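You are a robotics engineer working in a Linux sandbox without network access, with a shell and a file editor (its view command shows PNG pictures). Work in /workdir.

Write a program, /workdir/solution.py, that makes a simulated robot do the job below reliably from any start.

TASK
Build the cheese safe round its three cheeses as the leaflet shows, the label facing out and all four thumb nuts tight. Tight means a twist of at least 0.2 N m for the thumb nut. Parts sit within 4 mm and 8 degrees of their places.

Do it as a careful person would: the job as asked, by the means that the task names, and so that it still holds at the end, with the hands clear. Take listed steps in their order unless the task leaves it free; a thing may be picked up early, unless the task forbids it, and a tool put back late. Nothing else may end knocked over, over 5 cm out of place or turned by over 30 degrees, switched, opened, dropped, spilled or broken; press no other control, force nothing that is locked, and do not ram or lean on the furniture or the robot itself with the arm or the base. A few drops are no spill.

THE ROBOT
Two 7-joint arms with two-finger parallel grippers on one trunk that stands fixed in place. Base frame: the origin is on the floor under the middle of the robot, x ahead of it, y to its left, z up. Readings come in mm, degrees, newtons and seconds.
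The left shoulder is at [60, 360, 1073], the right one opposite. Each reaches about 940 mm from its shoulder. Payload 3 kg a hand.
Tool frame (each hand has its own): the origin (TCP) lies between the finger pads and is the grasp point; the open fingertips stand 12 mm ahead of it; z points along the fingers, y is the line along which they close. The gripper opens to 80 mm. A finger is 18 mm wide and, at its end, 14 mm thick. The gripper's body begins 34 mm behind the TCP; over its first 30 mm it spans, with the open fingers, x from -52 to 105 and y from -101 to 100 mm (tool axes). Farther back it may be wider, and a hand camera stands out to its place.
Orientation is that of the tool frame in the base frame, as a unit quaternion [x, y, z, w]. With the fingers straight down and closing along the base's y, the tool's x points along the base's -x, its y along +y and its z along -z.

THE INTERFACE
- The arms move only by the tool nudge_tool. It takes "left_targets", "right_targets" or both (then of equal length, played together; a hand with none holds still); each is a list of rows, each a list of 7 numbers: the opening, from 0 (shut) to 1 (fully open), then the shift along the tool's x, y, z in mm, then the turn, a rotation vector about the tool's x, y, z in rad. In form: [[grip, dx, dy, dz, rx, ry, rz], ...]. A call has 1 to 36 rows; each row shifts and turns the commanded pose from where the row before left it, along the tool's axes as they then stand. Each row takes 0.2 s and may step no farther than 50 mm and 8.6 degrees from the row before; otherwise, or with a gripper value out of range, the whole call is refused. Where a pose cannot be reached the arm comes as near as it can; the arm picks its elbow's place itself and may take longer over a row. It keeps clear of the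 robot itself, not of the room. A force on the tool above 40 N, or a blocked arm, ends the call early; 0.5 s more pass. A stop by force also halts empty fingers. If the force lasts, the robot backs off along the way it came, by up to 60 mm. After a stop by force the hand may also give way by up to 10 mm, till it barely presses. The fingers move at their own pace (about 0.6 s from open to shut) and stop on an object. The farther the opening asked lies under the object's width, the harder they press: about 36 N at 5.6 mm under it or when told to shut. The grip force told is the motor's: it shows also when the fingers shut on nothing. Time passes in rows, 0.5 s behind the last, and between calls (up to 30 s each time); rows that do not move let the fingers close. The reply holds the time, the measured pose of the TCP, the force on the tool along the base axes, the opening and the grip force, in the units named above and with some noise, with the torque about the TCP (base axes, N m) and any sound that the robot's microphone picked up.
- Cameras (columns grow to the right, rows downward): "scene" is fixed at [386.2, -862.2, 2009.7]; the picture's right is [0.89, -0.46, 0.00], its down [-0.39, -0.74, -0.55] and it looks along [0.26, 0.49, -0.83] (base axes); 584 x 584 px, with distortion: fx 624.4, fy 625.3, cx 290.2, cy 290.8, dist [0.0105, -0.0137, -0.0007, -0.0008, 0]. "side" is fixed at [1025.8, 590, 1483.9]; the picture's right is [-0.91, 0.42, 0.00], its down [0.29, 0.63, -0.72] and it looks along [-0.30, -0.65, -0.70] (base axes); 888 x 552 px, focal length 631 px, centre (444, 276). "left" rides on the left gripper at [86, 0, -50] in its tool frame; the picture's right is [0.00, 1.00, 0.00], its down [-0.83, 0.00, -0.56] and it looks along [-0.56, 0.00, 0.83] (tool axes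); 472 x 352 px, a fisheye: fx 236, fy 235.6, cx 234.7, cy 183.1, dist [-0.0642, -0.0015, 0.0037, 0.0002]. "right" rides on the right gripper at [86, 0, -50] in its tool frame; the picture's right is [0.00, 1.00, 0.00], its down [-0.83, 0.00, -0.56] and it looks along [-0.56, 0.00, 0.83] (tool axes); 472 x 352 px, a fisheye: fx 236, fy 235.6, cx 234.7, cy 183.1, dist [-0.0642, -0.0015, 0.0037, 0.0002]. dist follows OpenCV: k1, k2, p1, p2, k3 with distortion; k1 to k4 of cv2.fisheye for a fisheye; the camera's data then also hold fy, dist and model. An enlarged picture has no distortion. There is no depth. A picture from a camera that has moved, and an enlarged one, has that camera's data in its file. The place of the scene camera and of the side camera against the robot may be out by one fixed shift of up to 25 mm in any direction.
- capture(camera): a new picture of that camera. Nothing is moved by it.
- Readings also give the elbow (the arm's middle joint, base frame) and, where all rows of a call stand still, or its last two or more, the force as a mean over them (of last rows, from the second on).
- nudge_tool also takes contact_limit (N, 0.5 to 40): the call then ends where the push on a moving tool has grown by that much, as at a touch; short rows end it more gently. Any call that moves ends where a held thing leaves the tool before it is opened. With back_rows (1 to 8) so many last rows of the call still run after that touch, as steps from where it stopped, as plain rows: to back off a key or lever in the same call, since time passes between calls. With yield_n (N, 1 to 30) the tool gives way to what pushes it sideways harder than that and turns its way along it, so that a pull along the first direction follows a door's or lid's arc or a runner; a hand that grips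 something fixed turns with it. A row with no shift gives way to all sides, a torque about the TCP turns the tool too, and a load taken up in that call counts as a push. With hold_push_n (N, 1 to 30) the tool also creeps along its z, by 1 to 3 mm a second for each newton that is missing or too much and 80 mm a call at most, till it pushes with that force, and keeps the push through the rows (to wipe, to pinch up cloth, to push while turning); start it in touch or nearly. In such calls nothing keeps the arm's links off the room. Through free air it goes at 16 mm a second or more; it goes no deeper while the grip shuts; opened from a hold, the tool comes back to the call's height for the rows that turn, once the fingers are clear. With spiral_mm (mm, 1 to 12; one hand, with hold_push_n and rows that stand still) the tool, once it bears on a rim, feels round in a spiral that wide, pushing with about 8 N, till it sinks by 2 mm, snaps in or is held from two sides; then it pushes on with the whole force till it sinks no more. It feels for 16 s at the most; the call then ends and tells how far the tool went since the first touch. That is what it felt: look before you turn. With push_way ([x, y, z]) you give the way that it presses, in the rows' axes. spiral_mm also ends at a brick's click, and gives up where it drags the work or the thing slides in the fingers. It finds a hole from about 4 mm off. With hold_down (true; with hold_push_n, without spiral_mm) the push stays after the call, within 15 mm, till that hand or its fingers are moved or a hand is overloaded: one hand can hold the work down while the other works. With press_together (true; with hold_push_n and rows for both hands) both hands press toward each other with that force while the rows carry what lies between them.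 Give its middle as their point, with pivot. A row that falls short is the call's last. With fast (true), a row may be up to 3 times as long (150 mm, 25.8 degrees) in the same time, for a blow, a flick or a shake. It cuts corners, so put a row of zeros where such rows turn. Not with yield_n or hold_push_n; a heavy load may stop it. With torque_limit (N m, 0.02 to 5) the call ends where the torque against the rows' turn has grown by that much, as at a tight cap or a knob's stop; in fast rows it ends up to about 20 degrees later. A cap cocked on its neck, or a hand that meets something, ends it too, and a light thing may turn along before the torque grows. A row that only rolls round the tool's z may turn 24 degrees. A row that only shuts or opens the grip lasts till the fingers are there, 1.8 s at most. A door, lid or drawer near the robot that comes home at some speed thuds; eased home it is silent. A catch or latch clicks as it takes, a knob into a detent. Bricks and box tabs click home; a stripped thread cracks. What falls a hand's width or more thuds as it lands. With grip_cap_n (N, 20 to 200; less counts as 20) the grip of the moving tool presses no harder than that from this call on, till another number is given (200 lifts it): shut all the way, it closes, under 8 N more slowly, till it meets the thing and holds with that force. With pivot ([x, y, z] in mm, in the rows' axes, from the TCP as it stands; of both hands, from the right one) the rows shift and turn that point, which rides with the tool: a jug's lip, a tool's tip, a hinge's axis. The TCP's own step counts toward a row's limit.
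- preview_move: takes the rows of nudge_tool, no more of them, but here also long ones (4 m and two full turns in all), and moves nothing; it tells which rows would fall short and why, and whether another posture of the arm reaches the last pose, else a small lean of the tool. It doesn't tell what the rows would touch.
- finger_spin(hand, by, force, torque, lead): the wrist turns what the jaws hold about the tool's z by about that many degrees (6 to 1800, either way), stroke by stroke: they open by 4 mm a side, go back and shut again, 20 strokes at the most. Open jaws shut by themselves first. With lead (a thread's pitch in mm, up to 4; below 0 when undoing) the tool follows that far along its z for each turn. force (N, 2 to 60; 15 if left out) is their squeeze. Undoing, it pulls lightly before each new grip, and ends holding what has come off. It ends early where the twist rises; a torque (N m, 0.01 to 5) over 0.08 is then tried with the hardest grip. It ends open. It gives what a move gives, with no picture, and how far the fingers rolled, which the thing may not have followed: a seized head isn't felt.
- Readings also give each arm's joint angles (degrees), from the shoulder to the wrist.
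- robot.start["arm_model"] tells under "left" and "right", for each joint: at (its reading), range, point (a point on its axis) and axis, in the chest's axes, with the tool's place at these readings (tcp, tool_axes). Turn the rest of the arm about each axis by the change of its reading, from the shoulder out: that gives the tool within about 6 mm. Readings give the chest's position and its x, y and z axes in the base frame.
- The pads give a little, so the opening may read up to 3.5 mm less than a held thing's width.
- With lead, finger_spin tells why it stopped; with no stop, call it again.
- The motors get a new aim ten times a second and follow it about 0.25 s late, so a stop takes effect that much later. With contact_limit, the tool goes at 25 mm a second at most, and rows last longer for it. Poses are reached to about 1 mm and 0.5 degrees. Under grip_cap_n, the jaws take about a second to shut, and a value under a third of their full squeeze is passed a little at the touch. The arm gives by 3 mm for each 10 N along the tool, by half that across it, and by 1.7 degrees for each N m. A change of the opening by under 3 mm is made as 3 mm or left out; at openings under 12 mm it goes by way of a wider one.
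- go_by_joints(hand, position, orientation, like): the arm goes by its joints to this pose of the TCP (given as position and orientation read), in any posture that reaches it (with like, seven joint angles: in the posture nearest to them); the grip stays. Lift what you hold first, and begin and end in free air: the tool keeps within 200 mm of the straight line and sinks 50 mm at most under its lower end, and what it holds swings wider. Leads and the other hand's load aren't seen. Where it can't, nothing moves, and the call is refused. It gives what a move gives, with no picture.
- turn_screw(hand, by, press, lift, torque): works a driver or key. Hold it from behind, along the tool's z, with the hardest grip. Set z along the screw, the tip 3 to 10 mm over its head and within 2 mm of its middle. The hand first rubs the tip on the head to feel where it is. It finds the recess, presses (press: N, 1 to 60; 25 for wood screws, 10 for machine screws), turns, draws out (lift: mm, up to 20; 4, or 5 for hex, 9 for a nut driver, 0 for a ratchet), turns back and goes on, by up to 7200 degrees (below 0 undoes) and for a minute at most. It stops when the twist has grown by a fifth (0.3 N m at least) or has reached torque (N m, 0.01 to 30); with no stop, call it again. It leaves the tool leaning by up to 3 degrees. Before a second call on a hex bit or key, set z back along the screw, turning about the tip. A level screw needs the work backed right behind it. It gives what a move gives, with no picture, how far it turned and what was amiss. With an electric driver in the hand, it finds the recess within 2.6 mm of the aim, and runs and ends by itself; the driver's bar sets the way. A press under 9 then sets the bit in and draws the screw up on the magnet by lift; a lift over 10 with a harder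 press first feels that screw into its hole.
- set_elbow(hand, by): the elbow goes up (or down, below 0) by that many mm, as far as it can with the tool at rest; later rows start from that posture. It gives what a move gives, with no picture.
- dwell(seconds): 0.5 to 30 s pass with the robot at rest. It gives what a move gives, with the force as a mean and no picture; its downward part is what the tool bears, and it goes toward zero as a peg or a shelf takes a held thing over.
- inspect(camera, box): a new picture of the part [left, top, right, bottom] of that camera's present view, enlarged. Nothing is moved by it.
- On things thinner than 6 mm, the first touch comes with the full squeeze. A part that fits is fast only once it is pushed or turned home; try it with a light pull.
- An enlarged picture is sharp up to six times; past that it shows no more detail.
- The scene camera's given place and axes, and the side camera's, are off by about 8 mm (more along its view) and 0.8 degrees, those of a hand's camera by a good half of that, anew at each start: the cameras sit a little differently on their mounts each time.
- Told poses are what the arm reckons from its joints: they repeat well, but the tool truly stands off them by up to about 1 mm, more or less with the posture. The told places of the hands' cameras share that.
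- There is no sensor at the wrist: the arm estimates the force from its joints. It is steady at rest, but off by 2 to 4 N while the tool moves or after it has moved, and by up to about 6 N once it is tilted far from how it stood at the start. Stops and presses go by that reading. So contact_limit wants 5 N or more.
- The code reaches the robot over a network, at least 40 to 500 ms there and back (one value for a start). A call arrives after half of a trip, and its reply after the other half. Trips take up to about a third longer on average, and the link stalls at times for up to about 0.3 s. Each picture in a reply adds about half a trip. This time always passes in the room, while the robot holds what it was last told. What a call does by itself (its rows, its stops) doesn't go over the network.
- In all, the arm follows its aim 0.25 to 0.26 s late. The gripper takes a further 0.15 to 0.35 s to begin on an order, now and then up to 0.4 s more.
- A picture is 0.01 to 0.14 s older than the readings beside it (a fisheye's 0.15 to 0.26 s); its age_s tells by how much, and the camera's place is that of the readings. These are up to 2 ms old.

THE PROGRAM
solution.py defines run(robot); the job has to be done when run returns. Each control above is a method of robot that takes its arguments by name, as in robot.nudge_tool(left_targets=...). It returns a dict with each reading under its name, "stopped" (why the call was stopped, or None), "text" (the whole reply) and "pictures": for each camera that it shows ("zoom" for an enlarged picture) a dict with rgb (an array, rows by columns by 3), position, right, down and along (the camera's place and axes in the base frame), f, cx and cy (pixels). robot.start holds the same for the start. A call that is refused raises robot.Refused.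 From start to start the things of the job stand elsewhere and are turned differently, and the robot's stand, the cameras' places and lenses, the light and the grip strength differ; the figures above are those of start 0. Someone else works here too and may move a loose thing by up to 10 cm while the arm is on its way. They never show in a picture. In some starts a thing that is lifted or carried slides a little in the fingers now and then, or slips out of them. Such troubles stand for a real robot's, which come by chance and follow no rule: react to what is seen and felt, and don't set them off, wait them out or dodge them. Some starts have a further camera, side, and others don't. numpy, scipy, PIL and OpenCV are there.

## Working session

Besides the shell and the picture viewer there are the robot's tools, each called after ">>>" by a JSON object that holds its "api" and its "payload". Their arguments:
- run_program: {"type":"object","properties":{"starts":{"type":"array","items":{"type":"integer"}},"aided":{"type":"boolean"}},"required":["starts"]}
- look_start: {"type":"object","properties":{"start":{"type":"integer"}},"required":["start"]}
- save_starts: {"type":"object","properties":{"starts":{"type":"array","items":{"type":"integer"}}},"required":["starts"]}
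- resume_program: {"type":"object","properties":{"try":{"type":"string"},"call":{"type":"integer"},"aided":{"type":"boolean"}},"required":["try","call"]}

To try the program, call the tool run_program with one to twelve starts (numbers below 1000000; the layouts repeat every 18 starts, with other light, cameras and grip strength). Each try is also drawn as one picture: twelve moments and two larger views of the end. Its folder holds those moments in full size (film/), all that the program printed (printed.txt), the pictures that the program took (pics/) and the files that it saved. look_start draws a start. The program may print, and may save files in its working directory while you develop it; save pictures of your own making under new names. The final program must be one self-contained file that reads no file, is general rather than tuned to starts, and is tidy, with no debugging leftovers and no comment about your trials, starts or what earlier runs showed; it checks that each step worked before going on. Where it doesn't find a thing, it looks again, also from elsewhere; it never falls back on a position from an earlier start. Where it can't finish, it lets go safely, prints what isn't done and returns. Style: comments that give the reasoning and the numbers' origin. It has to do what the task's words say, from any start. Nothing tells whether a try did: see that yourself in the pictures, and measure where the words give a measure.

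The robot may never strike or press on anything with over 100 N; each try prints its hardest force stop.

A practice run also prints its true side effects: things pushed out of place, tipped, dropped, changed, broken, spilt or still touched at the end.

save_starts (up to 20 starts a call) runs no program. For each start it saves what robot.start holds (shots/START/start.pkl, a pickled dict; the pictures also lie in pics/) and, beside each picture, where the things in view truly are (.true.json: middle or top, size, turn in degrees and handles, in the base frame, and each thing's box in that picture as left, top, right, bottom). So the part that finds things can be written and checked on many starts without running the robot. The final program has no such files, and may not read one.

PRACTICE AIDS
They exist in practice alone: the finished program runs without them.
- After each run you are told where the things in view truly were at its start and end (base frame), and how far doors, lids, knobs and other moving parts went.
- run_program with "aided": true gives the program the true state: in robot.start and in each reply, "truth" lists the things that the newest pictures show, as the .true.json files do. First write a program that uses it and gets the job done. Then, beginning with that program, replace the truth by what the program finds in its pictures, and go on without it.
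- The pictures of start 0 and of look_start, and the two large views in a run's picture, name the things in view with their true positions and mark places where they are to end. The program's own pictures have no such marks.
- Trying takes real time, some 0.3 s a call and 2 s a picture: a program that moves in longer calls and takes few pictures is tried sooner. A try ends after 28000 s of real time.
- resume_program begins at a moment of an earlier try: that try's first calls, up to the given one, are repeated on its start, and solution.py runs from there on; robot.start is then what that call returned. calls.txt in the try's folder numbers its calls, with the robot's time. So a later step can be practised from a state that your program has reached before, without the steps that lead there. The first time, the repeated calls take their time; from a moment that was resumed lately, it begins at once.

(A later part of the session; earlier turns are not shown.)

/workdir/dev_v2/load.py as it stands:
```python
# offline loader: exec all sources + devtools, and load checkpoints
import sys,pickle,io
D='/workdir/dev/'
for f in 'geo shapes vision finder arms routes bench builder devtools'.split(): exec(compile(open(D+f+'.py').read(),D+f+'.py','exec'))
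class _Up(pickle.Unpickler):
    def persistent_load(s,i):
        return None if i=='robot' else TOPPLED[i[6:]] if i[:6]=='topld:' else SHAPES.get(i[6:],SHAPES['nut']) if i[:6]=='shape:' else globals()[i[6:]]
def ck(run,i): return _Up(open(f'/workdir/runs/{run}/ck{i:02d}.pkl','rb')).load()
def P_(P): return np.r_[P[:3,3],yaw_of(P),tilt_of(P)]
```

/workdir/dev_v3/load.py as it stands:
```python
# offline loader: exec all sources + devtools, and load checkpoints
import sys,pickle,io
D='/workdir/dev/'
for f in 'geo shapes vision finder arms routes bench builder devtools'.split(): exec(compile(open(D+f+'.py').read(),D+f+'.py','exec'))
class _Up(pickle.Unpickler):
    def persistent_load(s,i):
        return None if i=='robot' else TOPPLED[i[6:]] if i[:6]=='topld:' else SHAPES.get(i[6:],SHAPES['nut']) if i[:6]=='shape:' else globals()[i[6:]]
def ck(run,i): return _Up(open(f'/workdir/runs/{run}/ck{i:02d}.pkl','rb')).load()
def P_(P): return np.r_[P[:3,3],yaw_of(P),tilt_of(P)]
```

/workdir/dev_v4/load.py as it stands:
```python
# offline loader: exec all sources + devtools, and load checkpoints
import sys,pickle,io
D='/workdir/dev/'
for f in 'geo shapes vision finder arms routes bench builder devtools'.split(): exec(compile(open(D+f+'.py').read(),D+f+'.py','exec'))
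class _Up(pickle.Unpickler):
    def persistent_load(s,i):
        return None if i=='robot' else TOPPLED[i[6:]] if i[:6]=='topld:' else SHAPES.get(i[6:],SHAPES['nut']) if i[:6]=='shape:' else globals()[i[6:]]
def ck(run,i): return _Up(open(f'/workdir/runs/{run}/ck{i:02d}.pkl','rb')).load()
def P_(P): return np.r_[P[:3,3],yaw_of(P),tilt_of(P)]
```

```bash
cd /workdir; cat dev/geo.py dev/shapes.py
```

```text
from contextlib import suppress
from functools import cache, partial
from itertools import chain, islice, product

import cv2
import numpy as np
from scipy.ndimage import gaussian_filter1d
from scipy.sparse import coo_matrix
from scipy.sparse.csgraph import dijkstra
from scipy.spatial.transform import Rotation

# ----------------------------------------------------------------------------
# Poses: 4 x 4 matrices in the base frame, mm
# ----------------------------------------------------------------------------

UP = np.array([0.0, 0.0, 1.0])


def frame(position=(0, 0, 0), axes=np.eye(3)):
    pose = np.eye(4)
    pose[:3, :3], pose[:3, 3] = axes, position
    return pose


def turn(axis, degrees):
    return frame(axes=Rotation.from_euler(axis, degrees, degrees=True).as_matrix())


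def shift(x=0.0, y=0.0, z=0.0):
    return frame((x, y, z))


def placed(x, y, z, yaw):
    return shift(x, y, z) @ turn("z", yaw)


def from_step(step):
    """The pose of a small step: three shifts, then a rotation vector."""
    return frame(step[:3], Rotation.from_rotvec(step[3:]).as_matrix())


def to_step(pose):
    return np.r_[pose[:3, 3], Rotation.from_matrix(pose[:3, :3]).as_rotvec()]


def inverse(pose):
    return frame(-pose[:3, :3].T @ pose[:3, 3], pose[:3, :3].T)


def apply(pose, points):
    return np.asarray(points, float) @ pose[:3, :3].T + pose[:3, 3]


def wrap(degrees):
    return (degrees + 180.0) % 360.0 - 180.0


def yaw_of(pose):
    return float(np.degrees(np.arctan2(pose[1, 0], pose[0, 0])))


def tilt_of(pose):
    return float(np.degrees(np.arccos(np.clip(pose[2, 2], -1, 1))))


def raised(pose, height):
    return shift(z=height) @ pose


def gap(a, b):
    """Distance (mm) and angle (degrees) between two poses."""
    step = to_step(inverse(a) @ b)
    return float(np.linalg.norm(step[:3])), float(np.degrees(np.linalg.norm(step[3:])))


def between(a, b, share):
    return a @ from_step(share * to_step(inverse(a) @ b))


def corners(low, high):
    return np.array([[x, y, z] for x in (low[0], high[0]) for y in (low[1], high[1])
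                     for z in (low[2], high[2])], float)


def nearest_box(points, boxes, most):
    """The least distance from the points to the boxes, below 0 if one lies inside, `most` at most."""
    points = points[((points > boxes[:, 0].min(0) - most) & (points < boxes[:, 1].max(0) + most)).all(1)]
    outside = np.maximum(boxes[:, 0] - points[:, None], points[:, None] - boxes[:, 1])
    return (np.linalg.norm(np.maximum(outside, 0), axis=2) + np.minimum(outside.max(2), 0)).min(initial=most)


# ----------------------------------------------------------------------------
# The parts. Sizes are measured from enlarged pictures; each part's origin is
# the middle of its underside.
# ----------------------------------------------------------------------------

TABLE = 740.0                       # height of the table top
TABLE_AREA = ((550, -750), (990, 550))   # its usable part; the leaflet stands behind
TABLE_BLOCK = np.array([[(545, -755, 0), (1250, 555, TABLE)]])   # what the hands keep out of
FLOOR, DECK, ROD_TOP = 14.0, 20.0, 166.0  # base: recess and sockets, top face, rod tips
RODS = [(95, 70), (-95, 70), (95, -70), (-95, -70)]
POST_HEIGHT, PANEL_HEIGHT, SLAT_TOP = 130.0, 123.0, 10.8
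GROOVE = 7.0                        # from a post's middle to the floor of a groove
RAIL = 109.0                        # a panel's top rail begins at this height
EAVES = FLOOR + POST_HEIGHT         # the roof lies on the posts
ROOF = 10.0                         # its thickness
SLATE_TOP, STAND_FLOOR = 8.0, 8.0   # what the cheeses and the panels stand on at first


def outline(points, z):
    return [((*a, z), (*b, z)) for a, b in zip(points, points[1:] + points[:1])]


def rectangle(half_x, half_y, z, at=(0, 0)):
    return outline([(at[0] + sx * half_x, at[1] + sy * half_y)
                    for sx, sy in ((-1, -1), (1, -1), (1, 1), (-1, 1))], z)


def circle(radius, z, at=(0, 0)):
    angles = np.arange(16) * np.pi / 8
    return outline([(at[0] + radius * np.cos(a), at[1] + radius * np.sin(a)) for a in angles], z)


def block(half_x, half_y, low, high, at=(0, 0)):
    return (at[0] - half_x, at[1] - half_y, low), (at[0] + half_x, at[1] + half_y, high)


def uprights(points, low, high):
    return [((*p, low), (*p, high)) for p in points]


def block_edges(half_x, half_y, low, high, at=(0, 0)):
    foot = rectangle(half_x, half_y, low, at)
    return foot + rectangle(half_x, half_y, high, at) + uprights([a[:2] for a, _ in foot], low, high)


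def along_edges(edges, spacing):
    """Points on the edges, with the edges' directions there."""
    points, directions = [np.zeros((0, 3))], [np.zeros((0, 3))]
    for a, b in np.array(edges, float):
        length = np.linalg.norm(b - a)
        count = max(1, round(length / spacing))
        points.append(a + np.outer((np.arange(count) + 0.5) / count, b - a))
        directions.append(np.tile((b - a) / length, (count, 1)))
    return np.vstack(points), np.vstack(directions)


def lattice(low, high, spacing):
    ticks = [np.linspace(a, b, int(np.ceil((b - a) / spacing)) + 1) for a, b in zip(low, high)]
    return np.stack(np.meshgrid(*ticks, indexing="ij"), -1).reshape(-1, len(ticks))


def skin_of(boxes, rounds=(), spacing=7.0):
    """Points on the faces of boxes and turned bodies; they stand for them in clearance checks."""
    points = []
    for low, high in boxes:
        inner = lattice(low, high, spacing)
        points.append(inner[(np.isclose(inner, low) | np.isclose(inner, high)).any(1)])
    for x, y, profile in rounds:
        line = np.array([(0, profile[0][1]), *profile, (0, profile[-1][1])])
        for a, b in zip(line, line[1:]):
            points += [[(x + r * np.cos(angle), y + r * np.sin(angle), z) for angle in np.arange(0, 6.28, 6.28 / int(r + 2))]
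                       for r, z in np.linspace(a, b, int(np.linalg.norm(b - a) / spacing) + 2)[1:]]
    return np.vstack(points)


class Shape:
    """Boxes hide things and are in the way, edges are what a picture shows.
    Rounds are turned bodies (x, y, [(radius, z), ...]), seen by their outline.
    `face_edges` lie on a thin part's faces and run together when it is seen edge-on.
    `top` is the height of the face seen from above, `bore` the radius kept
    clear of its dark middle, `period` the turn after which it looks the same."""

    def __init__(self, boxes=(), edges=(), rounds=(), face_edges=(), spacing=5.0,
                 top=None, colour=None, bore=0.0, period=180):
        self.boxes = np.array(boxes, float).reshape(-1, 2, 3)
        self.points, self.directions = along_edges(edges, spacing)
        self.on_faces = along_edges(face_edges, spacing)
        self.spacing, self.top, self.colour, self.bore, self.period = spacing, top, colour, bore, period
        angles = np.arange(40) * np.pi / 20
        self.rounds = [np.array([(x + r * np.cos(a), y + r * np.sin(a), z)
                                 for r, z in profile for a in angles]) for x, y, profile in rounds]
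        around = [(body.min(0), body.max(0)) for body in self.rounds]
        self.bulk = np.array(list(self.boxes) + around)
        self.low, self.high = self.bulk[:, 0].min(0), self.bulk[:, 1].max(0)
        self.skin = skin_of(self.boxes, rounds)
        # Points 3 mm inside: two thin parts in one plane would hardly reach into each other's skin.
        cores = [(np.minimum(low + 3, high - 3), high - 3) for low, high in self.boxes]
        self.core = np.vstack([skin_of([box]) for box in cores] + [self.bulk.mean(1)])
        self.hull = np.vstack([corners(*box) for box in self.boxes] + self.rounds)
        self.middle = UP * self.high[2] / 2
        self.is_round = not len(self.boxes)

    def resting(self, attitude):
        """Turned like this, with its middle over the origin and its lowest point on the plane."""
        x, y, _ = apply(attitude, self.middle)
        return shift(-x, -y, -apply(attitude, self.hull)[:, 2].min()) @ attitude

    def seen_from(self, eye):
        """Edge points and directions for an eye at this place of the shape's frame."""
        points, directions = [self.points], [self.directions]
        if abs(eye[1]) > 25:
            points.append(self.on_faces[0])
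            directions.append(self.on_faces[1])
        for body in self.rounds:
            rays = body - eye
            ahead = rays.mean(0) / np.linalg.norm(rays.mean(0))
            across = np.linalg.svd(ahead[None])[2][1:]
            flat = rays @ across.T / np.maximum(rays @ ahead, 1.0)[:, None]
            rim = body[cv2.convexHull((1000 * flat).astype(np.float32), returnPoints=False)[:, 0]]
            more = along_edges(list(zip(rim, np.roll(rim, -1, 0))), self.spacing)
            points.append(more[0])
            directions.append(more[1])
        return np.vstack(points), np.vstack(directions)


class RodEnd(Shape):
    """Only the two flanks count: the rings of a rod's tip and of its hole are too easily mixed up."""

    def seen_from(self, eye):
        points, directions = super().seen_from(eye)
        flanks = np.abs(directions[:, 2]) > 0.9
        return points[flanks], directions[flanks]


class FlatPanel(Shape):
    """A panel that lies shows only its upper face clearly: its outline, and that of the gauze."""

    def __init__(self, standing):
        half = standing.high[0]
        rings = [[(-x, 0, z), (x, 0, z), (x, 0, PANEL_HEIGHT - z), (-x, 0, PANEL_HEIGHT - z)]
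                 for x, z in ((half, 0), (half - 19.3, 15))]
        super().__init__(standing.boxes, [(ring[i - 1], ring[i]) for ring in rings for i in range(4)],
                         spacing=4.0, colour=standing.colour)

    def seen_from(self, eye):
        return self.points + (0, 3 * np.sign(eye[1]), 0), self.directions


def base_shape():
    """A board's foot is lost in its shadow, so only the top's edges count."""
    edges = rectangle(118, 93, DECK) + rectangle(87.25, 46.35, DECK)
    for rod in RODS:
        edges += rectangle(13.9, 13.9, DECK, rod)
    rods = [(*rod, [(2.7, FLOOR), (2.8, ROD_TOP - 1), (2, ROD_TOP)]) for rod in RODS]
    return Shape([block(118, 93, 0, DECK)], edges, rods, top=DECK, colour="wood")


def rack_shape():
    boxes = [block(78, 45, 5, SLAT_TOP)]
    edges = [((-76, y, SLAT_TOP), (76, y, SLAT_TOP))
             for slat in range(6) for y in (15.4 * slat - 45, 15.4 * slat - 32)]
    for end in (-82, 82):
        boxes.append(block(4, 45, 0, 28, (end, 0)))
        edges += block_edges(3.85, 44.85, 0, 27.7, (end, 0))    # the bars' edges are eased
    return Shape(boxes, edges, top=SLAT_TOP, colour="pale wood")


def post_section(half=13, groove=4):
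    """The grooves, 8 wide and 6 deep, lie in the +x and +y faces."""
    return [(-half, -half), (half, -half), (half, -groove), (GROOVE, -groove), (GROOVE, groove), (half, groove),
            (half, half), (groove, half), (groove, GROOVE), (-groove, GROOVE), (-groove, half), (-half, half)]


def post_top_shape():
    """Only the top face, with its eased edges: among the walls the rest of a post misleads more than it tells."""
    return Shape([block(13, 13, -1, 0)], outline(post_section(12.85, 4.1), 0) + circle(4.1, 0), spacing=1.2)


def post_shape():
    section = post_section()
    edges = outline(section, POST_HEIGHT) + circle(4.05, POST_HEIGHT) + outline(section, 0)
    edges += uprights([p for p in section if 13 in np.abs(p)], 0, POST_HEIGHT)
    pieces = [(-13, -13, 7, 7), (7, -13, 13, -4), (-13, 7, -4, 13), (4, 4, 13, 13)]
    boxes = [((a, b, 0), (c, d, POST_HEIGHT)) for a, b, c, d in pieces]
    return Shape(boxes, edges, spacing=2.5, top=POST_HEIGHT, colour="wood", bore=6.0, period=360)


def panel_shape(half, colour):
    """A frame 6 thick with rails of 14 and stiles of 20; the gauze hides nothing."""
    boxes = [block(half, 3, 0, 14), block(half, 3, RAIL, PANEL_HEIGHT),
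             block(10, 3, 14, RAIL, (10 - half, 0)), block(10, 3, 14, RAIL, (half - 10, 0))]
    # Seen edge-on, only the corners and the top rail's joint tell how high it is: more points there.
    marks = [((x, y - 0.25, z), (x, y + 0.25, z))
             for x in (-half, half) for z in (0, RAIL, PANEL_HEIGHT) for y in np.linspace(-1.8, 1.8, 7)]
    edges = block_edges(half, 3.2, 0, PANEL_HEIGHT)     # the bright wood bleeds over its edges by 0.2 mm
    return Shape(boxes, edges + marks, face_edges=block_edges(half - 20, 3, 14, RAIL),
                 spacing=4.0, top=PANEL_HEIGHT, colour=colour)


def roof_shape():
    edges = rectangle(118, 93, ROOF)
    for rod in RODS:
        edges += circle(4.0, ROOF, rod)
    return Shape([block(118, 93, 0, ROOF), block(45, 8, ROOF, 34)], edges, top=ROOF, colour="wood")


def turned_shape(profile, top, colour):
    return Shape(rounds=[(0, 0, profile)], spacing=2.0, top=top, colour=colour, period=1)


SHAPES = {
    "base": base_shape(),
    "rack": rack_shape(),
    "post": post_shape(),
    "post top": post_top_shape(),
    "roof": roof_shape(),
    "long panel": panel_shape(87, "cream"),
    "short panel": panel_shape(62, "cream"),
    "labelled panel": panel_shape(87, "blue"),
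    "nut": turned_shape([(11.7, 0), (12.3, 0.6), (12.3, 12.8), (10.4, 15.2), (6, 17.3), (1, 18)], 13.0, "brass"),
    "goat cheese": turned_shape([(18.5, 0), (21.3, 3), (22.4, 10), (22.4, 18), (21, 27), (18, 30.5)], 20.0, "white"),
    "washed cheese": turned_shape([(19, 0), (21.3, 3), (22, 10), (22, 24), (21, 33), (18, 36)], 22.0, "orange"),
    "ashed cheese": turned_shape([(20, 0), (22, 3), (21.5, 8), (13.5, 44), (10, 47.5)], 22.0, "grey"),
    "slate": Shape([block(115, 35, 0, SLATE_TOP)], rectangle(115, 35, SLATE_TOP), top=SLATE_TOP, colour="dark"),
    "stand": Shape([block(53, 34, 0, 32)]),     # the piece of the stand under one panel
    "rod end": RodEnd(rounds=[(0, 0, [(2.95, -9), (2.95, -2)])], spacing=0.5),
}
PANELS = ("labelled panel", "long panel", "short panel")
# How the tall parts look once they have toppled. A post's grooves may lie on any side, so they are left out.
TOPPLED = {kind: FlatPanel(SHAPES[kind]) for kind in PANELS}
TOPPLED["post"] = Shape([block(13, 13, 0, POST_HEIGHT)], block_edges(13, 13, 0, POST_HEIGHT), spacing=2.5, colour="wood")


class Part:
    """A thing with its pose: in the base frame, or in the tool frame of the hand that holds it."""

    def __init__(self, kind, pose, hand=None, shape=None):
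        self.kind, self.pose, self.hand = kind, pose, hand
        self.shape = shape or SHAPES[kind]
        self.home = None        # where it last stood on the table, once it has been taken
        self.seat = None        # its pose on the base, once it is built in

    @property
    def place(self):
        return self.pose[:3, 3]

    @property
    def middle(self):
        return apply(self.pose, self.shape.middle)

    @property
    def has_fallen(self):
        return tilt_of(self.pose) > 45

    def footprint(self):
        """A level frame on the table under its middle, and its half lengths in that frame."""
        level = placed(*self.middle[:2], TABLE, yaw_of(self.pose))
        return level, np.abs(apply(inverse(level) @ self.pose, self.shape.hull)).max(0)[:2]


def hand_boxes(opening):
    """The gripper in its tool frame: body, flange, the wrist on whichever side it may be, a box
    on the body's back, the camera on its stalk; last, three boxes for each finger."""
    boxes = [block(24, 102, -48, -34), block(35, 104, -160, -48), block(46, 46, -170, -95), block(110, 110, -290, -170),
             ((-52, -17, -100), (-24, 17, -40)), ((24, -6, -105), (85, 6, -56)), ((74, -13, -80), (110, 13, -39))]
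    for side in (-1, 1):
        boxes.append(block(9, 7, -6, 12, (0, side * (opening / 2 + 7))))
        boxes.append(block(10.5, 10, -20, -6, (0, side * (opening / 2 + 11))))
        boxes.append(block(10.5, 13, -34, -20, (0, side * (opening / 2 + 14))))
    return np.array(boxes, float)


@cache
def hand_skin(opening):
    return skin_of(hand_boxes(opening), spacing=10.0)
```

```bash
cd /workdir; cat /tmp/ff.py; echo ------; cat /tmp/tf.py; echo ------; cat /tmp/tg.py
```

```text
class Stencil:
    """Scores poses of a panel by its colour alone: that has to show along the middle of its frame,
    and neither on the gauze nor outside. This finds it from farther off than its edges do."""

    def __init__(self, shape, views):
        rings = [along_edges(rectangle(shape.high[0] - x, PANEL_HEIGHT / 2 - z, 0), 16)[0]
                 for x, z in ((10, 7), (27, 21), (-7, -7))]
        self.points = np.vstack(rings)[:, [0, 2, 1]] + shape.middle
        self.weights = np.concatenate([np.full(len(ring), weight / len(ring)) for ring, weight in zip(rings, (1, -0.5, -0.5))])
        self.views = views
        self.maps = [cv2.GaussianBlur(np.sqrt(likeness(view, view.rgb, shape.colour)), (0, 0), 1.5)
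                     * view.usable(np.indices(view.rgb.shape[1::-1]).T) for view in views]

    def shades(self, points):
        """For each view, how much of the colour it shows at the points."""
        shades = []
        for view, image in zip(self.views, self.maps):
            pixels = np.rint(to_pixels(view.lens, apply(inverse(view.eye()), points.reshape(-1, 3)))).astype(int)
            shades.append(image[tuple(pixels[:, ::-1].clip(0, np.array(image.shape) - 1).T)])
        return np.reshape(shades, (-1, *points.shape[:-1]))

    def refined(self, pose, random=np.random.default_rng(0)):
        middle = frame(self.points.mean(0))
        for size in (7, 6, 5, 4, 3, 2.5, 2, 1.5, 1, 1):
            steps = np.vstack([np.zeros(6), random.normal(size=(300, 6)) * spread(*[size] * 6)])
            turns = Rotation.from_rotvec(steps[:, 3:]).as_matrix()
            points = apply(pose @ middle, (self.points - middle[:3, 3]) @ turns.swapaxes(1, 2) + steps[:, None, :3])
            scores = self.shades(points).mean(0) @ self.weights
            pose = pose @ middle @ from_step(steps[np.argsort(scores)[-8:]].mean(0)) @ inverse(middle)
        return pose, scores.max()


def panel_places(shape, views, area, others, count=6):
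    stencil, pitch = Stencil(shape, views), 6
    low = np.r_[np.subtract(area[0], 120), TABLE - 12]
    size = np.r_[(np.subtract(area[1], area[0]) + 240) // pitch, 42].astype(int)
    grid = low + pitch * np.moveaxis(np.indices(size), 0, -1)
    shades = stencil.shades(grid)
    solid = np.sort(shades, 0)[-3:].mean(0) ** 2
    for other in others:
        cells = np.rint((apply(other.pose, other.shape.skin) - low) / pitch).astype(int)
        solid[tuple(cells.clip(0, size - 1).T)] = 0
    solid, strides = solid.ravel(), (size[1] * size[2], size[2], 1)
    feet = np.arange(solid.size).reshape(size)[20:-20, 20:-20, 2:9:2].ravel()
    found = []
    for lean, yaw in product(range(0, 91, 15), range(0, 360, 10)):
        attitude = shape.resting(turn("z", yaw) @ turn("x", lean))
        offsets = np.rint(apply(attitude, stencil.points) / pitch).astype(int) @ strides
        some = feet[np.argpartition(-solid[feet[:, None] + offsets[stencil.weights > 0][::3]].sum(1), 100)[:100]]
        scores = solid[some[:, None] + offsets] @ stencil.weights
        found += [(scores[i], frame(grid.reshape(-1, 3)[some[i]]) @ attitude) for i in np.argsort(-scores)[:5]]
    places = []
    for score, pose in sorted(found, key=lambda pair: -pair[0]):
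        if all(np.linalg.norm(apply(pose, shape.middle) - apply(other, shape.middle)) > 25 for other in places):
            places.append(pose)
            if len(places) == count:
                break
    return sorted((stencil.refined(pose) for pose in places), key=lambda pair: -pair[1])
------
exec(open('/workdir/dev/load.py').read()); exec(open('/tmp/ff.py').read())
C=pickle.load(open('/tmp/cases.pkl','rb'))
def case(i):
    run,step,kind,W,CL,ref,best=C[i]; b=ck(run,step); cams={a.name:a.camera for a in b.arms}
    V=lambda L:[View(p,cams[h],w) for p,h,w in L]
    part=min(b.loose(kind),key=lambda part:np.linalg.norm(part.place-b.left.shoulder))
    return b,part,V(W),V(CL) if CL else None,[p for p in b.parts if p is not part],best
if __name__=='__main__' and sys.argv[0].endswith('tf.py'):
  ims=[]
  for i in (map(int,sys.argv[1:]) if sys.argv[1:] else range(len(C))):
    b,part,W,CL,others,best=case(i); t=time.time()
    c=np.mean([apply(v.tool,(-50,0,0)) for v in W],0)[:2]
    res=panel_places(SHAPES[part.kind],W,(c-170,c+170),others)
    out=[]
    for pose,sc in res[:2]:
        p=Part(part.kind,pose,shape=TOPPLED[part.kind]); s=fit(W,{p:spread(4,4,4,4,4,4)},others,4,FROM_AFAR)[p]
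        out.append('%.2f/%.2f %s lean %.0f (%.0f)'%(sc,s,p.middle.round(),np.degrees(np.arcsin(abs(p.pose[2,1]))),gap(pose,p.pose)[0]))
        if len(out)==1: ims+=[overlay(v,[p],others) for v in W]; err=np.linalg.norm(p.middle-best[1])
    print(i,C[i][0][:3]+':'+C[i][0][-2:],part.kind[:5],'err %.0f'%err,' | '.join(out),'%.1fs'%(time.time()-t))
  if sys.argv[1:]: sheet(ims,'/tmp/a.png',3)
------
exec(open('/tmp/tf.py').read().split("if __name__")[0])
from collections import Counter
def edge_makeshifts(panel):
    half=panel.shape.high[0]; out=[]
    for end in (-1,1):
        spots=[(x,PANEL_HEIGHT-8,0) for x in np.linspace(12-half,half-12,7)]+[(s*(half-9),z,-s*90) for s in(-1,1) for z in (100,80,60)]
        for x,z,normal in spots:
            for tilt in range(-60,61,15):
                out.append(Makeshift(shift(x,0,z)@turn('y',-(normal+tilt))@tool_pose(0,0,0,90-90*end),6,24,drawback=abs(normal+tilt)/10))
    return out
def why(b,arm,part,grips):
    c=Counter(); cloud=b.cloud([part]); ok=[]
    for g in grips:
        tool=part.pose@g.pose
        if tool[2,2]>=-.3: c['notabove']+=1; continue
        if not arm.reaches(tool): c['reach']+=1; continue
        if arm.want_of_bend(tool)>=20: c['bend']+=1; continue
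        if clearance(g.pose,g.opening,part.shape.skin)<=1: c['own']+=1; continue
        if table_clearance(tool,g.opening)<=1: c['table']+=1; continue
        room=min(clearance(tool@shift(z=-k),g.opening,cloud) for k in np.linspace(g.hover,0,3))
        if room<=1.5:
            c['room:'+min(b.in_room(),key=lambda p:99 if p is part else clearance(tool,g.opening,apply(p.pose,p.shape.skin))).kind]+=1; continue
        c['ok']+=1; ok.append((round(room),g.drawback,g.pose[:3,3].round(),arm.stance(tool).round()))
    return dict(c),sorted(ok,key=lambda o:o[1]+40/o[0])[:3]
if sys.argv[0].endswith('tg.py'):
 for i in map(int,sys.argv[1:]):
    b,part,W,CL,others,best=case(i)
    c=np.mean([apply(v.tool,(-50,0,0)) for v in W],0)[:2]
    part.pose=panel_places(SHAPES[part.kind],W,(c-170,c+170),others)[0][0]
    if i==58: part.pose=placed(*best[1][:2],0,89)@turn('x',10); part.pose=shift(*(best[1]-part.middle))@part.pose
    print('==',i,C[i][0],part.kind,part.middle,part.pose[:3,2],'base',P_(b.base.pose))
    for arm in b.arms:
        print('  ',arm.name,'rail',why(b,arm,part,[rail_grip(part,-1),rail_grip(part,1)])[0],'corner',why(b,arm,part,corner_grips(part))[0],'railm',why(b,arm,part,rail_makeshifts())[0])
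        r=why(b,arm,part,edge_makeshifts(part)); print('     ',r[0]); [print('       ',x) for x in r[1]]
```

```bash
cd /workdir; sed -n 1,470p dev/builder.py
```

```text
# ----------------------------------------------------------------------------
# Grips
# ----------------------------------------------------------------------------

NUT_HOLD = 15.0     # the TCP's height over a nut's underside
# The same for the cheeses, with their widths there: low down, where the cone is nearly upright too.
CHEESE_HOLDS = {"goat cheese": (15, 44.8), "washed cheese": (16, 44), "ashed cheese": (17, 42)}


def roof_grips():
    """By the handle. Where the arm is too short for that the hand leans, and
    the pads stay a little wider until the roof is lifted and turns with them."""
    return [Grip(tool_pose(0, 0, 27, yaw, 0, lean), 16 + abs(lean) / 5, 19, hover=70, drawback=abs(lean),
                 settled=tool_pose(0, 0, 27, yaw))
            for lean in (0, 3, -3, 6, -6, 9, -9, 12, -12) for yaw in (0, 180)]


def rim_grips():
    """One finger in the base's recess, one outside its long edge. Off the middle,
    away from the camera's side, so that the camera clears the rod."""
    return [Grip(tool_pose(-side * along, 69.7 * edge, 27.5, 90 - 90 * side), 46.6, 5, hover=60)
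            for along in (15, 22, 30) for side in (-1, 1) for edge in (-1, 1)]


def rack_grips():
    """By an end bar, 11 mm towards the camera, so that the rod passes between the hand's body and the camera."""
    return [Grip(tool_pose(82 * end, 11 * side, 25.5, 90 * side), 8, 15, hover=70)
            for end in (-1, 1) for side in (-1, 1)]


def cheese_grips(kind):
    """A little towards the rack's middle, which keeps the hand's body off the rods, or farther, past the posts.
    A cheese is round, so the hand may come from any side; squarely across the slate is best."""
    height, width = CHEESE_HOLDS[kind]
    depth = SHAPES[kind].high[2] - height + 12
    return [Grip(turn("z", about) @ tool_pose(-inward * np.sign(CHEESES[kind]), 0, height, yaw), width, depth,
                 hover=depth + 25, drawback=abs(about) / 10 + 4 * inward, shut=width - 3.5)
            for inward in (3, 7) for about in range(-90, 90, 15) for yaw in (0, 180)]


def post_grips():
    """At the very top, so that the hand's body stays 4 mm over the rod when the post is home."""
    return [Grip(tool_pose(0, 0, POST_HEIGHT - 8, yaw), 26, 20) for yaw in (0, 90, 180, 270)]


def corner_grips(panel):
    """A top corner, with the hand tilted back in the panel's plane. That reaches
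    farther, and leaves the top rail free for the other hand."""
    half = panel.shape.high[0]
    return [Grip(tool_pose(end * (half - inward), 0, PANEL_HEIGHT - 0.8 * inward, 90 - 90 * end, -tilt), 6,
                 1.3 * inward + 12, drawback=(12 - inward) + abs(tilt - 45) / 5, margin=12 if panel.has_fallen else 6.5)
            for end in (-1, 1) for inward in (12, 9, 6) for tilt in (35, 45, 55, 65)]


def rail_grip(panel, end):
    """The top rail, upright, so near one end that the camera looks down on that end's face."""
    return Grip(tool_pose(end * (panel.shape.high[0] - 42), 0, PANEL_HEIGHT - 8, 90 - 90 * end), 6, 20)


def nut_grips():
    """The fingertips end 3 mm over the nut's underside. It has no front, so its own x is taken along the tool's."""
    return [Grip(tool_pose(0, 0, NUT_HOLD, yaw), 25, 15, settled=tool_pose(0, 0, NUT_HOLD, 0))
            for yaw in range(0, 360, 15)]


class Makeshift(Grip):
    """Only good for standing a part up, or for bringing it nearer."""


def handy(arm, part, grips):
    """Those grips with which the hand comes from above, keeps its wrist bent and stays clear of the part itself."""
    return [grip for grip in grips for tool in [part.pose @ grip.pose]
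            if tool[2, 2] < -0.3 and arm.reaches(tool) and arm.want_of_bend(tool) < 20
            and clearance(grip.pose, grip.opening, part.shape.skin) > 1]


def post_makeshifts(post):
    """For one that has toppled or stands too far off; the fingers stop 5 mm short. At 40 degrees to its axis,
    the hand can both take it lying and stand it up. Its two ends are alike, so at need its foot serves as its top."""
    ends = [(np.eye(4), 0)] + [(shift(z=POST_HEIGHT) @ turn("y", 180), 25)] * post.has_fallen
    return [Makeshift(end @ pose, 26, 26, hover=50, settled=pose, margin=margin,
                      drawback=abs(abs(tilt) - 40) / 2 + (118 - height) / 3 + 4 * (6.5 - margin) + flip)
            for tilt, yaw, height, margin in product(range(-115, 125, 10), range(0, 360, 90), (118, 108, 65), (6.5, 3))
            for pose in [tool_pose(0, 0, height, yaw, tilt) @ shift(z=-5)] for end, flip in ends]


def round_makeshifts(part):
    """The same for a nut or a cheese. Best is a grip with which it comes upright between -15 and 45 degrees
    of tilt, as the hand then clears the table. A grip by its two faces can only move it to where there is room."""
    if part.kind == "nut":
        heights, width, short, squeeze = (6, 11), 25, 7, np.inf
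    else:
        heights, width, short, squeeze = CHEESE_HOLDS[part.kind][:1], CHEESE_HOLDS[part.kind][1], 3, 3.5
    level = np.degrees(np.arctan2(part.pose[2, 1], part.pose[2, 0]))
    holds = [(tool_pose(0, 0, height, level + yaw, tilt), width, max(abs(tilt - 15) - 30, 0) / 2 + (height - heights[0]) / 3)
             for tilt, yaw, height in product(range(-175, 185, 10), range(0, 360, 15), heights)]
    holds += [(frame(part.shape.middle) @ turn("z", level + about) @ turn("x", 90) @ tool_pose(0, 0, 0, yaw),
               part.shape.high[2], 40) for about in range(0, 360, 15) for yaw in (0, 180)]
    # Where there is little room, the fingers open less widely, and take it only with their tips.
    return [Makeshift(pose @ shift(z=-short - less), span, 0.7 * width + 8, hover=0.7 * width + 33, margin=6.5 - less,
                      shut=max(span - squeeze, 0), drawback=drawback + 30 * slope + 4 * less)
            for pose, span, drawback in holds for slope in [abs(part.pose[2, :3] @ pose[:3, 1])] if slope < 0.45
            for less in (0, 3)]


def rail_makeshifts():
    """For a panel that leans on the posts: tilted, so that the camera passes over the rod."""
    return [Makeshift(tool_pose(end * along, 0, PANEL_HEIGHT - 8, 90 - 90 * end, tilt), 6, 22, drawback=tilt / 5)
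            for end, along, tilt in product((-1, 1), (10, 20, 30, 40), (15, 30))]


def makeshift_grips(part):
    grips = round_makeshifts(part) if part.shape.is_round else post_makeshifts(part) if part.kind == "post" else []
    return sorted(grips, key=lambda grip: grip.drawback)


def pressing_grips(part):
    """The tips of the wide open fingers on a part that lies flat: about its middle, or along a rim; best where it is
    lowest, if it is propped up. For each place and turn of the hand, a list of tilts, which reach farther."""
    if part.has_fallen:
        width, thickness, height = part.shape.high
        face = shift(z=height / 2) @ turn("x", -90 * np.sign(part.pose[2, 1])) @ shift(z=thickness)
        half, spots = (width, height / 2), [face @ turn("z", 90)]
    else:
        face, half, spots = shift(z=part.shape.top), part.shape.boxes[0, 1, :2], []
    for quarter in range(4):
        along, out = half[quarter % 2], half[1 - quarter % 2]
        spare = along - 56      # beside the fingers
        spots += [face @ turn("z", 90 * quarter) @ shift(x, out - 10)
                  for x in ((0, spare, -spare) if spare > 20 else (0,) if spare > 0 else ())]
    spots = [raised(part.pose @ spot, 6) for spot in spots]
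    lowest = min(spot[2, 3] for spot in spots)
    # A tilted fingertip touches with its lower edge, 9 mm off its middle.
    return [[Grip(inverse(part.pose) @ tool_pose(*spot[:3, 3], yaw_of(spot) + yaw, tilt) @ shift(5 * np.sign(tilt), 0, -12),
                  67, 0, drawback=abs(tilt) + spot[2, 3] - lowest) for tilt in (0, 20, -20, 28, -28, 35, -35)]
            for spot in spots for yaw in (90, 270)]


# ----------------------------------------------------------------------------
# The job
# ----------------------------------------------------------------------------

CHEESES = {"goat cheese": -52, "ashed cheese": 0, "washed cheese": 52}     # along the rack, as the leaflet shows
# Each panel with the rods that it stands between. The front is the base's -y side.
WALLS = [("long panel", ((-95, 70), (95, 70))), ("short panel", ((95, -70), (95, 70))),
         ("short panel", ((-95, -70), (-95, 70))), ("labelled panel", ((-95, -70), (95, -70)))]
POST_YAWS = {(-95, -70): 0, (95, -70): 90, (95, 70): 180, (-95, 70): 270}     # both grooves face along the walls

# All fits have about 1 mm of play. Where a part lands on a rim, these steps to the side are tried in turn.
SIDESTEPS = [(0, 0), (0, 0), (0.7, 0.7), (-0.7, -0.7), (0.7, -0.7), (-0.7, 0.7), (1.3, 0), (-1.3, 0), (0, 1.3), (0, -1.3)]
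GROOVE_STEPS = [0, 0, 1.2, -1.2, 0.5, -0.5, 2.3, -2.3]

# A panel goes in one corner at a time. Each stage names the corner that it tests (0 near, 1 far) and its
# poses: the near corner's distance from its groove's floor, its depth, and how much higher the far corner is.
# Backing the near end against its groove's floor gives the far corner all of the play.
ENTRY = [(0, [(2.5, 4, 10)]), (1, [(-0.2, 4, 7), (-0.3, 7, 1.5)]), (1, [(0.3, 15, 0.5)])]

# By way of these stances the left wrist stays bent on its way to a level grip, and back from it; from the arm model.
TO_LEVEL, FROM_LEVEL = (640, 250, 940, 180, 0, -90), (670, 70, 960, 180, 10, 20)

PITCH = 1.0         # of the rods' M6 thread
STROKE = 280.0      # what the wrist can turn through, with 15 degrees to spare at each end
TIGHT = 0.2         # N m, as the task asks


def edge_goal(panel, props):
    """A panel that lies flat can't be pinched. Its goal is the table's front edge before the left arm, with the grip
    at a top corner 30 mm out in the air. If it lies on something, it first has to get 18 mm clear of that."""
    grip = min(corner_grips(panel), key=lambda grip: grip.drawback - (panel.pose @ grip.pose)[2, 1])
    fingers = (panel.pose @ grip.pose)[:3, 2]
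    heading = np.degrees(np.arctan2(fingers[1], fingers[0])) - yaw_of(panel.pose)
    face = lattice((-panel.shape.high[0], 0, 0), (panel.shape.high[0], 0, PANEL_HEIGHT), 20)
    if not len(props) and abs(panel.pose[2, 1]) < np.cos(np.radians(6)):    # something unseen is under its higher half
        props = apply(panel.pose, face[apply(panel.pose, face)[:, 2] > panel.middle[2]])
    room = room_map(props, ROOM)

    def to_edge(carried, yaws):
        x, y, _ = np.moveaxis(carried(grip.pose[:3, 3]), -1, 0)
        misses = np.abs(x - TABLE_AREA[0][0] + 30) - 6, np.abs(y - 65) - 85, np.abs(wrap(yaws + heading - 17)) - 15
        return 20 * np.clip(misses, 0, None).sum(0)

    def off_props(carried, yaws):
        return 100 * (18 - np.min([room(carried(point)) for point in face], 0)).clip(0) + to_edge(carried, yaws) / 50

    return off_props if len(props) else to_edge


def reach_goal(arm, grips, things=np.zeros((0, 3))):
    """Any place where the arm has 35 mm to spare at one of these grips, and the hand has room among the things."""
    def goal_cost(carried, yaws):
        places = np.array([carried(grip.pose[:3, 3]) for grip in grips])
        return (20 * (35 - arm.spare_reach(places)).clip(0) + 5 * (110 - room(places)).clip(0)).min(0)

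    room = room_map(things, ROOM)
    return goal_cost


class Builder(Bench):
    def __init__(self, robot):
        super().__init__(robot)
        self.surveys = 0
        self.shaken = False     # has something come down near the cheeses?
        self.label_side = -1    # the sign of y on the labelled panel's outer face

    def steps(self):
        steps = [("look round", self.survey), ("clear the roof out of the way", self.park_roof),
                 ("bring the base within reach", self.fetch_base), ("rack", self.fit_rack),
                 ("slide the base to the work place", self.slide_to_work)]
        steps += [(kind, partial(self.set_cheese, kind)) for kind in CHEESES]
        steps += [(f"post {i + 1}", partial(self.set_post, rod)) for i, rod in enumerate(RODS)]
        steps += [(kind, partial(self.set_panel, kind, rods)) for kind, rods in WALLS]
        steps += [("roof", self.set_roof)]
        steps += [(f"nut {i + 1}", partial(self.set_nut, rod)) for i, rod in enumerate(RODS)]
        return steps

    def carry_out(self, step):
        """A step takes up from wherever its part is, so after a mishap it can simply be begun again."""
        for attempt in range(8):
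            try:
                if attempt:
                    self.get_clear()
                    if attempt % 3 == 0 and self.built():     # what goes wrong again and again may be the base's place
                        self.lost.append(self.top_board())
                    self.shaken |= any(np.linalg.norm((part.middle - self.base.place)[:2]) < 250 for part in self.lost)
                    self.find_lost()
                self.take_posture(self.right)
                step()
                break
            except Mishap as mishap:
                print(f"Starting the step again: {mishap}.")
                for arm in self.arms:
                    arm.misses.append(arm.bound_for)
        else:
            raise Failure("it went wrong eight times")
        # Once a wall stands, the hand can't get at the cheeses any more.
        if self.shaken and not any(part.kind in PANELS for part in self.built()):
            self.shaken = False
            self.carry_out(self.check_cheeses)

    # -- what is where

    def find(self, kind, views, count=1, foot=0.0):
        """Add so many parts of this kind, standing `foot` mm over the table, to the known ones."""
        for pose, _ in candidates(views, SHAPES[kind], *TABLE_AREA, count + 8, shift(z=foot)):
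            part = Part(kind, pose)
            if overlaps(part, self.parts):
                continue
            reach = 14 if kind in PANELS else 6     # a panel's top says little about where it ends
            support = fit(best_views(part, views), {part: freedom(part)}, self.parts, reach)[part]
            if support > 0.4 and not overlaps(part, self.parts):
                self.parts.append(part)
                if len(self.all_of(kind)) == count:
                    return
        raise Mishap(f"a {kind} is not to be seen")

    def find_plain_panels(self, views):
        """The stand has four slots 52 mm apart. The labelled panel is in the one at one end, the other long one at the
        other. The short ones between them are half hidden; each is looked at again before it is taken."""
        first = self.all_of("labelled panel")[0]
        guesses = [Part("long panel", first.pose @ shift(y=3 * 52 * side)) for side in (-1, 1)]
        supports = [fit(best_views(guess, views), {guess: STANDING}, self.parts)[guess] for guess in guesses]
        if max(supports) < 0.4:
            raise Mishap("the long panel is not to be seen")
        last = guesses[np.argmax(supports)]
        self.parts += [last] + [Part("short panel", between(first.pose, last.pose, share)) for share in (1 / 3, 2 / 3)]

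    def survey(self):
        """Each new attempt looks from other places."""
        self.parts, views, sightings = [], [], []
        jog = np.array([-8, 30, 0, 10]) * (-1) ** self.surveys * ((self.surveys + 1) // 2)
        self.surveys += 1
        for arm in self.arms:
            arm.camera.mount = nominal_mount()
        for stances in LOOK_ROUND:
            views += self.look_from(np.array(stances) + jog)
            if not self.parts:
                for view in views:
                    learn_table_tone(view)
                for kind in ("base", "roof"):
                    found = candidates(views[1:], SHAPES[kind], *TABLE_AREA, 1)
                    if not found:
                        raise Mishap(f"the {kind} is not to be seen")
                    self.parts.append(Part(kind, nearest_turn(found[0][0], -90, 180)))
            for view in views[-2:]:
                for part in self.parts:
                    seen = apply(view.seen_pose(part), part.shape.points)
                    if view.shows(seen).mean() > 0.7 and np.linalg.norm(seen, axis=1).mean() < 520:
                        arm = getattr(self, view.camera.hand)
                        sightings.append(sighting(self.enlarged(arm, apply(part.pose, part.shape.points), 15), part))
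        cameras = [trace.view.camera for trace in calibrate(filter(None, sightings))]
        if min(cameras.count(arm.camera) for arm in self.arms) < 2:
            raise Mishap("too little was seen to tell how the cameras sit")
        for kind, count, foot in [("rack", 1, 0), ("slate", 1, 0), *[(cheese, 1, SLATE_TOP) for cheese in CHEESES],
                                  ("post", 4, 0), ("nut", 4, 0), ("labelled panel", 1, STAND_FLOOR)]:
            self.find(kind, views, count, foot)
        self.find_plain_panels(views)
        for cheese in self.all_of(*CHEESES):
            cheese.pose = nearest_turn(placed(*cheese.place, yaw_of(self.all_of("slate")[0].pose)), -90, 180)
        self.parts += [Part("stand", panel.pose @ shift(z=-STAND_FLOOR)) for panel in self.all_of(*PANELS)]

    # -- step 1: the base, where the right arm reaches all four rods

    def park_roof(self):
        """The base has to pass where the roof lies. The roof waits at the table's
        right end, crosswise, with its middle 60 mm inside the edge."""
        arm = self.right
        roof = self.fetch("roof", roof_grips())
        self.lift(arm, 15)
        cloud = self.cloud()
        spots = [placed(x, TABLE_AREA[0][1] + 60, TABLE, yaw) for x in range(680, 780, 30) for yaw in (0, 180)]
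        self.put_down(arm, max(spots, key=lambda spot: clearance(self.tool_for(arm, spot), 16, cloud, roof)
                               - abs(arm.twist(self.tool_for(arm, spot))) / 5))

    def slide_base(self, grip, goal_cost):
        """With the fingers shut on the base or its rack."""
        arm, base = self.right, self.base
        moves = slide_planner(base, self.cloud([base, *self.built()]), 0, np.arange(-45, 46, 5), goal_cost)(arm, grip)
        if moves is None:
            raise Failure("there is no way to slide the base to where the arm can work on it")
        hold = inverse(arm.aim) @ base.pose
        try:
            self.move({arm: [move @ arm.aim for move in moves[::-2][::-1]]}, step=30, settle=1)
        finally:
            base.pose = arm.pose @ hold
            base.pose = placed(*base.place[:2], TABLE, yaw_of(base.pose))
            self.follow(base)

    def rack_seat(self, grip, spare):
        """The rack's seat, turned either way, at which the arm can keep this grip; None if there is none."""
        seats = placed(0, 0, FLOOR, 0), placed(0, 0, FLOOR, 180)
        return next((seat for seat in seats if self.right.reaches(self.base.pose @ seat @ grip.pose, spare)), None)

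    def fetch_base(self):
        arm, base = self.right, self.base
        for _ in range(6):
            if any(self.rack_seat(grip, 20) is not None for grip in rack_grips()):
                return
            grip = self.take(arm, base, rim_grips())
            if grip:
                self.leave(arm)
                self.slide_base(grip, reach_goal(arm, rack_grips()))
                self.let_go(arm)
                self.check_base(arm)
            else:
                self.drag(base, reach_goal(arm, rim_grips()))
        raise Failure("the base doesn't come along")

    # -- setting parts in

    def loose(self, kind):
        return [part for part in self.all_of(kind) if part.seat is None]

    def on_base(self, part):
        return (np.abs(apply(inverse(self.base.pose), self.pose_of(part)[:3, 3])[:2]) < self.base.shape.high[:2]).all()

    def top_board(self):
        """The base; once that is hidden under the roof, the roof, which tells as well where it is."""
        return next((part for part in self.built() if part.kind == "roof"), self.base)

    def check_base(self, arm):
        """See where the base is now. Its many parallel edges give even a wrong fit a support of 0.5."""
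        self.base.pose = placed(*self.base.place[:2], TABLE, yaw_of(self.base.pose))
        self.follow(self.base)
        board = self.top_board()
        if not self.look(arm, board, least=0.6):
            self.lost.append(board)
            raise Mishap("the base isn't where it was")
        self.follow(board)

    def surroundings(self, part):
        """Points of what is in a flat part's way, and of what it lies on. Loose nuts aren't in the way, as they can be moved."""
        (level, half), top = part.footprint(), apply(part.pose, part.shape.hull)[:, 2].max()
        obstacles, props = [np.zeros((0, 3))], [np.zeros((0, 3))]
        for other in self.in_room():
            points = apply(other.pose, other.shape.skin)
            outside = (np.abs(apply(inverse(level), points)[:, :2]) - half).max(1)
            is_low = points[:, 2] < top + 3
            bears = is_low & (other is not part) & (outside[is_low] < -3).any()
            props.append(points[bears])
            if other not in self.loose("nut"):
                obstacles.append(points[(outside > 8) & ~bears])
        return np.vstack(obstacles), np.vstack(props)

    def plan_drag(self, part, goal_cost):
        """The arm, grip and moves that bring a flat part nearest to its goal."""
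        overhang, turns = (75, np.arange(-180, 181, 10)) if part.kind in PANELS else (0, np.arange(-30, 31, 10))
        plan, best, least = slide_planner(part, self.surroundings(part)[0], overhang, turns, goal_cost), None, np.inf
        for grips, arm in product(pressing_grips(part), self.arms):
            grip = self.best_grip(arm, part, handy(arm, part, grips))
            moves = grip and plan(arm, grip)
            if moves and len(moves) > 1:
                end = moves[-1] @ part.pose
                cost = (goal_cost(partial(apply, end), yaw_of(end)) + 10 * (len(moves) + grip.drawback)
                        + 300 * arm.misses_at(raised(part.pose @ grip.pose, 30)))
                if cost < least:
                    best, least = (arm, grip, moves), cost
        if best is None:
            raise Failure(f"the {part.kind} can be neither taken nor slid where it is")
        return best

    def drag(self, part, goal_cost):
        """The pads grip wood better than the table does, so a flat part follows fingertips that press on it."""
        arm, grip, moves = self.plan_drag(part, goal_cost)
        swept = np.vstack([apply(move @ part.pose, lattice(part.shape.low, part.shape.high, 12)) for move in moves])
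        for nut in self.loose("nut"):
            for mover in self.right, self.left:
                if room_map(swept, ROOM)(nut.place) < 30 and self.take(mover, nut, nut_grips()):
                    self.lift(mover, 15)
                    self.put_down(mover, self.free_spot(mover, swept))
                    break
        tool = part.pose @ grip.pose
        self.take_posture(arm)
        self.travel(arm, arm.within_reach(raised(tool, 30)), grip.opening)
        self.lost.append(part)
        if not self.feel(arm, raised(tool, 3), step=4.0):
            self.feel(arm, raised(tool, -14), step=1.0)
        hold = inverse(arm.pose) @ part.pose
        self.play({arm: arm.rows([move @ arm.aim for move in moves], 15, 5)},
                  hold_push_n=15 if part is self.base else 12, push_way=(-arm.aim[2, :3]).tolist())
        part.pose = arm.pose @ hold
        self.play({arm: arm.rows([arm.within_reach(raised(arm.aim, 40))], 20)})
        self.get_clear()
        self.find_lost()

    def way_to_take(self, kind, grips):
        """An arm, a loose part and its grips, or None. What has toppled comes first, as it may be in the way."""
        def makeshifts(parts):
            for part in parts:
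                yield min(((arm, part, handy(arm, part, makeshift_grips(part))) for arm in self.arms),
                          key=lambda choice: self.rate_grips(*choice)[0])

        parts = sorted(self.loose(kind), key=lambda part: np.linalg.norm(part.place - self.base.place))
        standing = [part for part in parts if not part.has_fallen]
        choices = chain(makeshifts(part for part in parts if part.has_fallen),
                        product((self.right, self.left), standing, [grips]), makeshifts(standing))
        return next((choice for choice in choices if self.best_grip(*choice)), None)

    def fetch(self, kind, grips):
        """Get a part of this kind into the right hand, and clear of what bore it. The left hand
        passes on, over the table, what lies too far; what has toppled is stood up first."""
        for _ in range(8):
            for arm in self.arms:
                if arm.held and (arm is self.left or arm.held.kind != kind or isinstance(arm.grip, Makeshift)):
                    self.put_down(arm, self.free_spot(arm))
            if self.right.held:
                return self.right.held
            choice = self.way_to_take(kind, grips)
            if choice:
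                arm, part, _ = choice
                self.take_posture(arm)
                if self.take(*choice):
                    if self.on_base(part):
                        self.withdraw(arm)
                    self.lift(arm, 24 if kind == "post" else 15)    # over the nuts, and the slate
            elif flat := [part for part in self.loose(kind) if kind in ("roof", "rack") or part.shape is TOPPLED["post"]]:
                self.drag(flat[0], reach_goal(self.right, grips, self.cloud(flat)))
            else:
                raise Failure(f"no {kind} can be taken where it is")
        raise Failure(f"no {kind} came to hand")

    def bring_over(self, seat, height, see_hold=True, see_base=True):
        """Hold the part `height` mm over its seat, by pictures of how it sits in the fingers and of the base."""
        arm = self.right
        for _ in range(3):
            before = self.tool_for(arm, self.base.pose @ seat, height)
            self.travel(arm, before)
            if see_hold:
                self.check_hold(arm)
```

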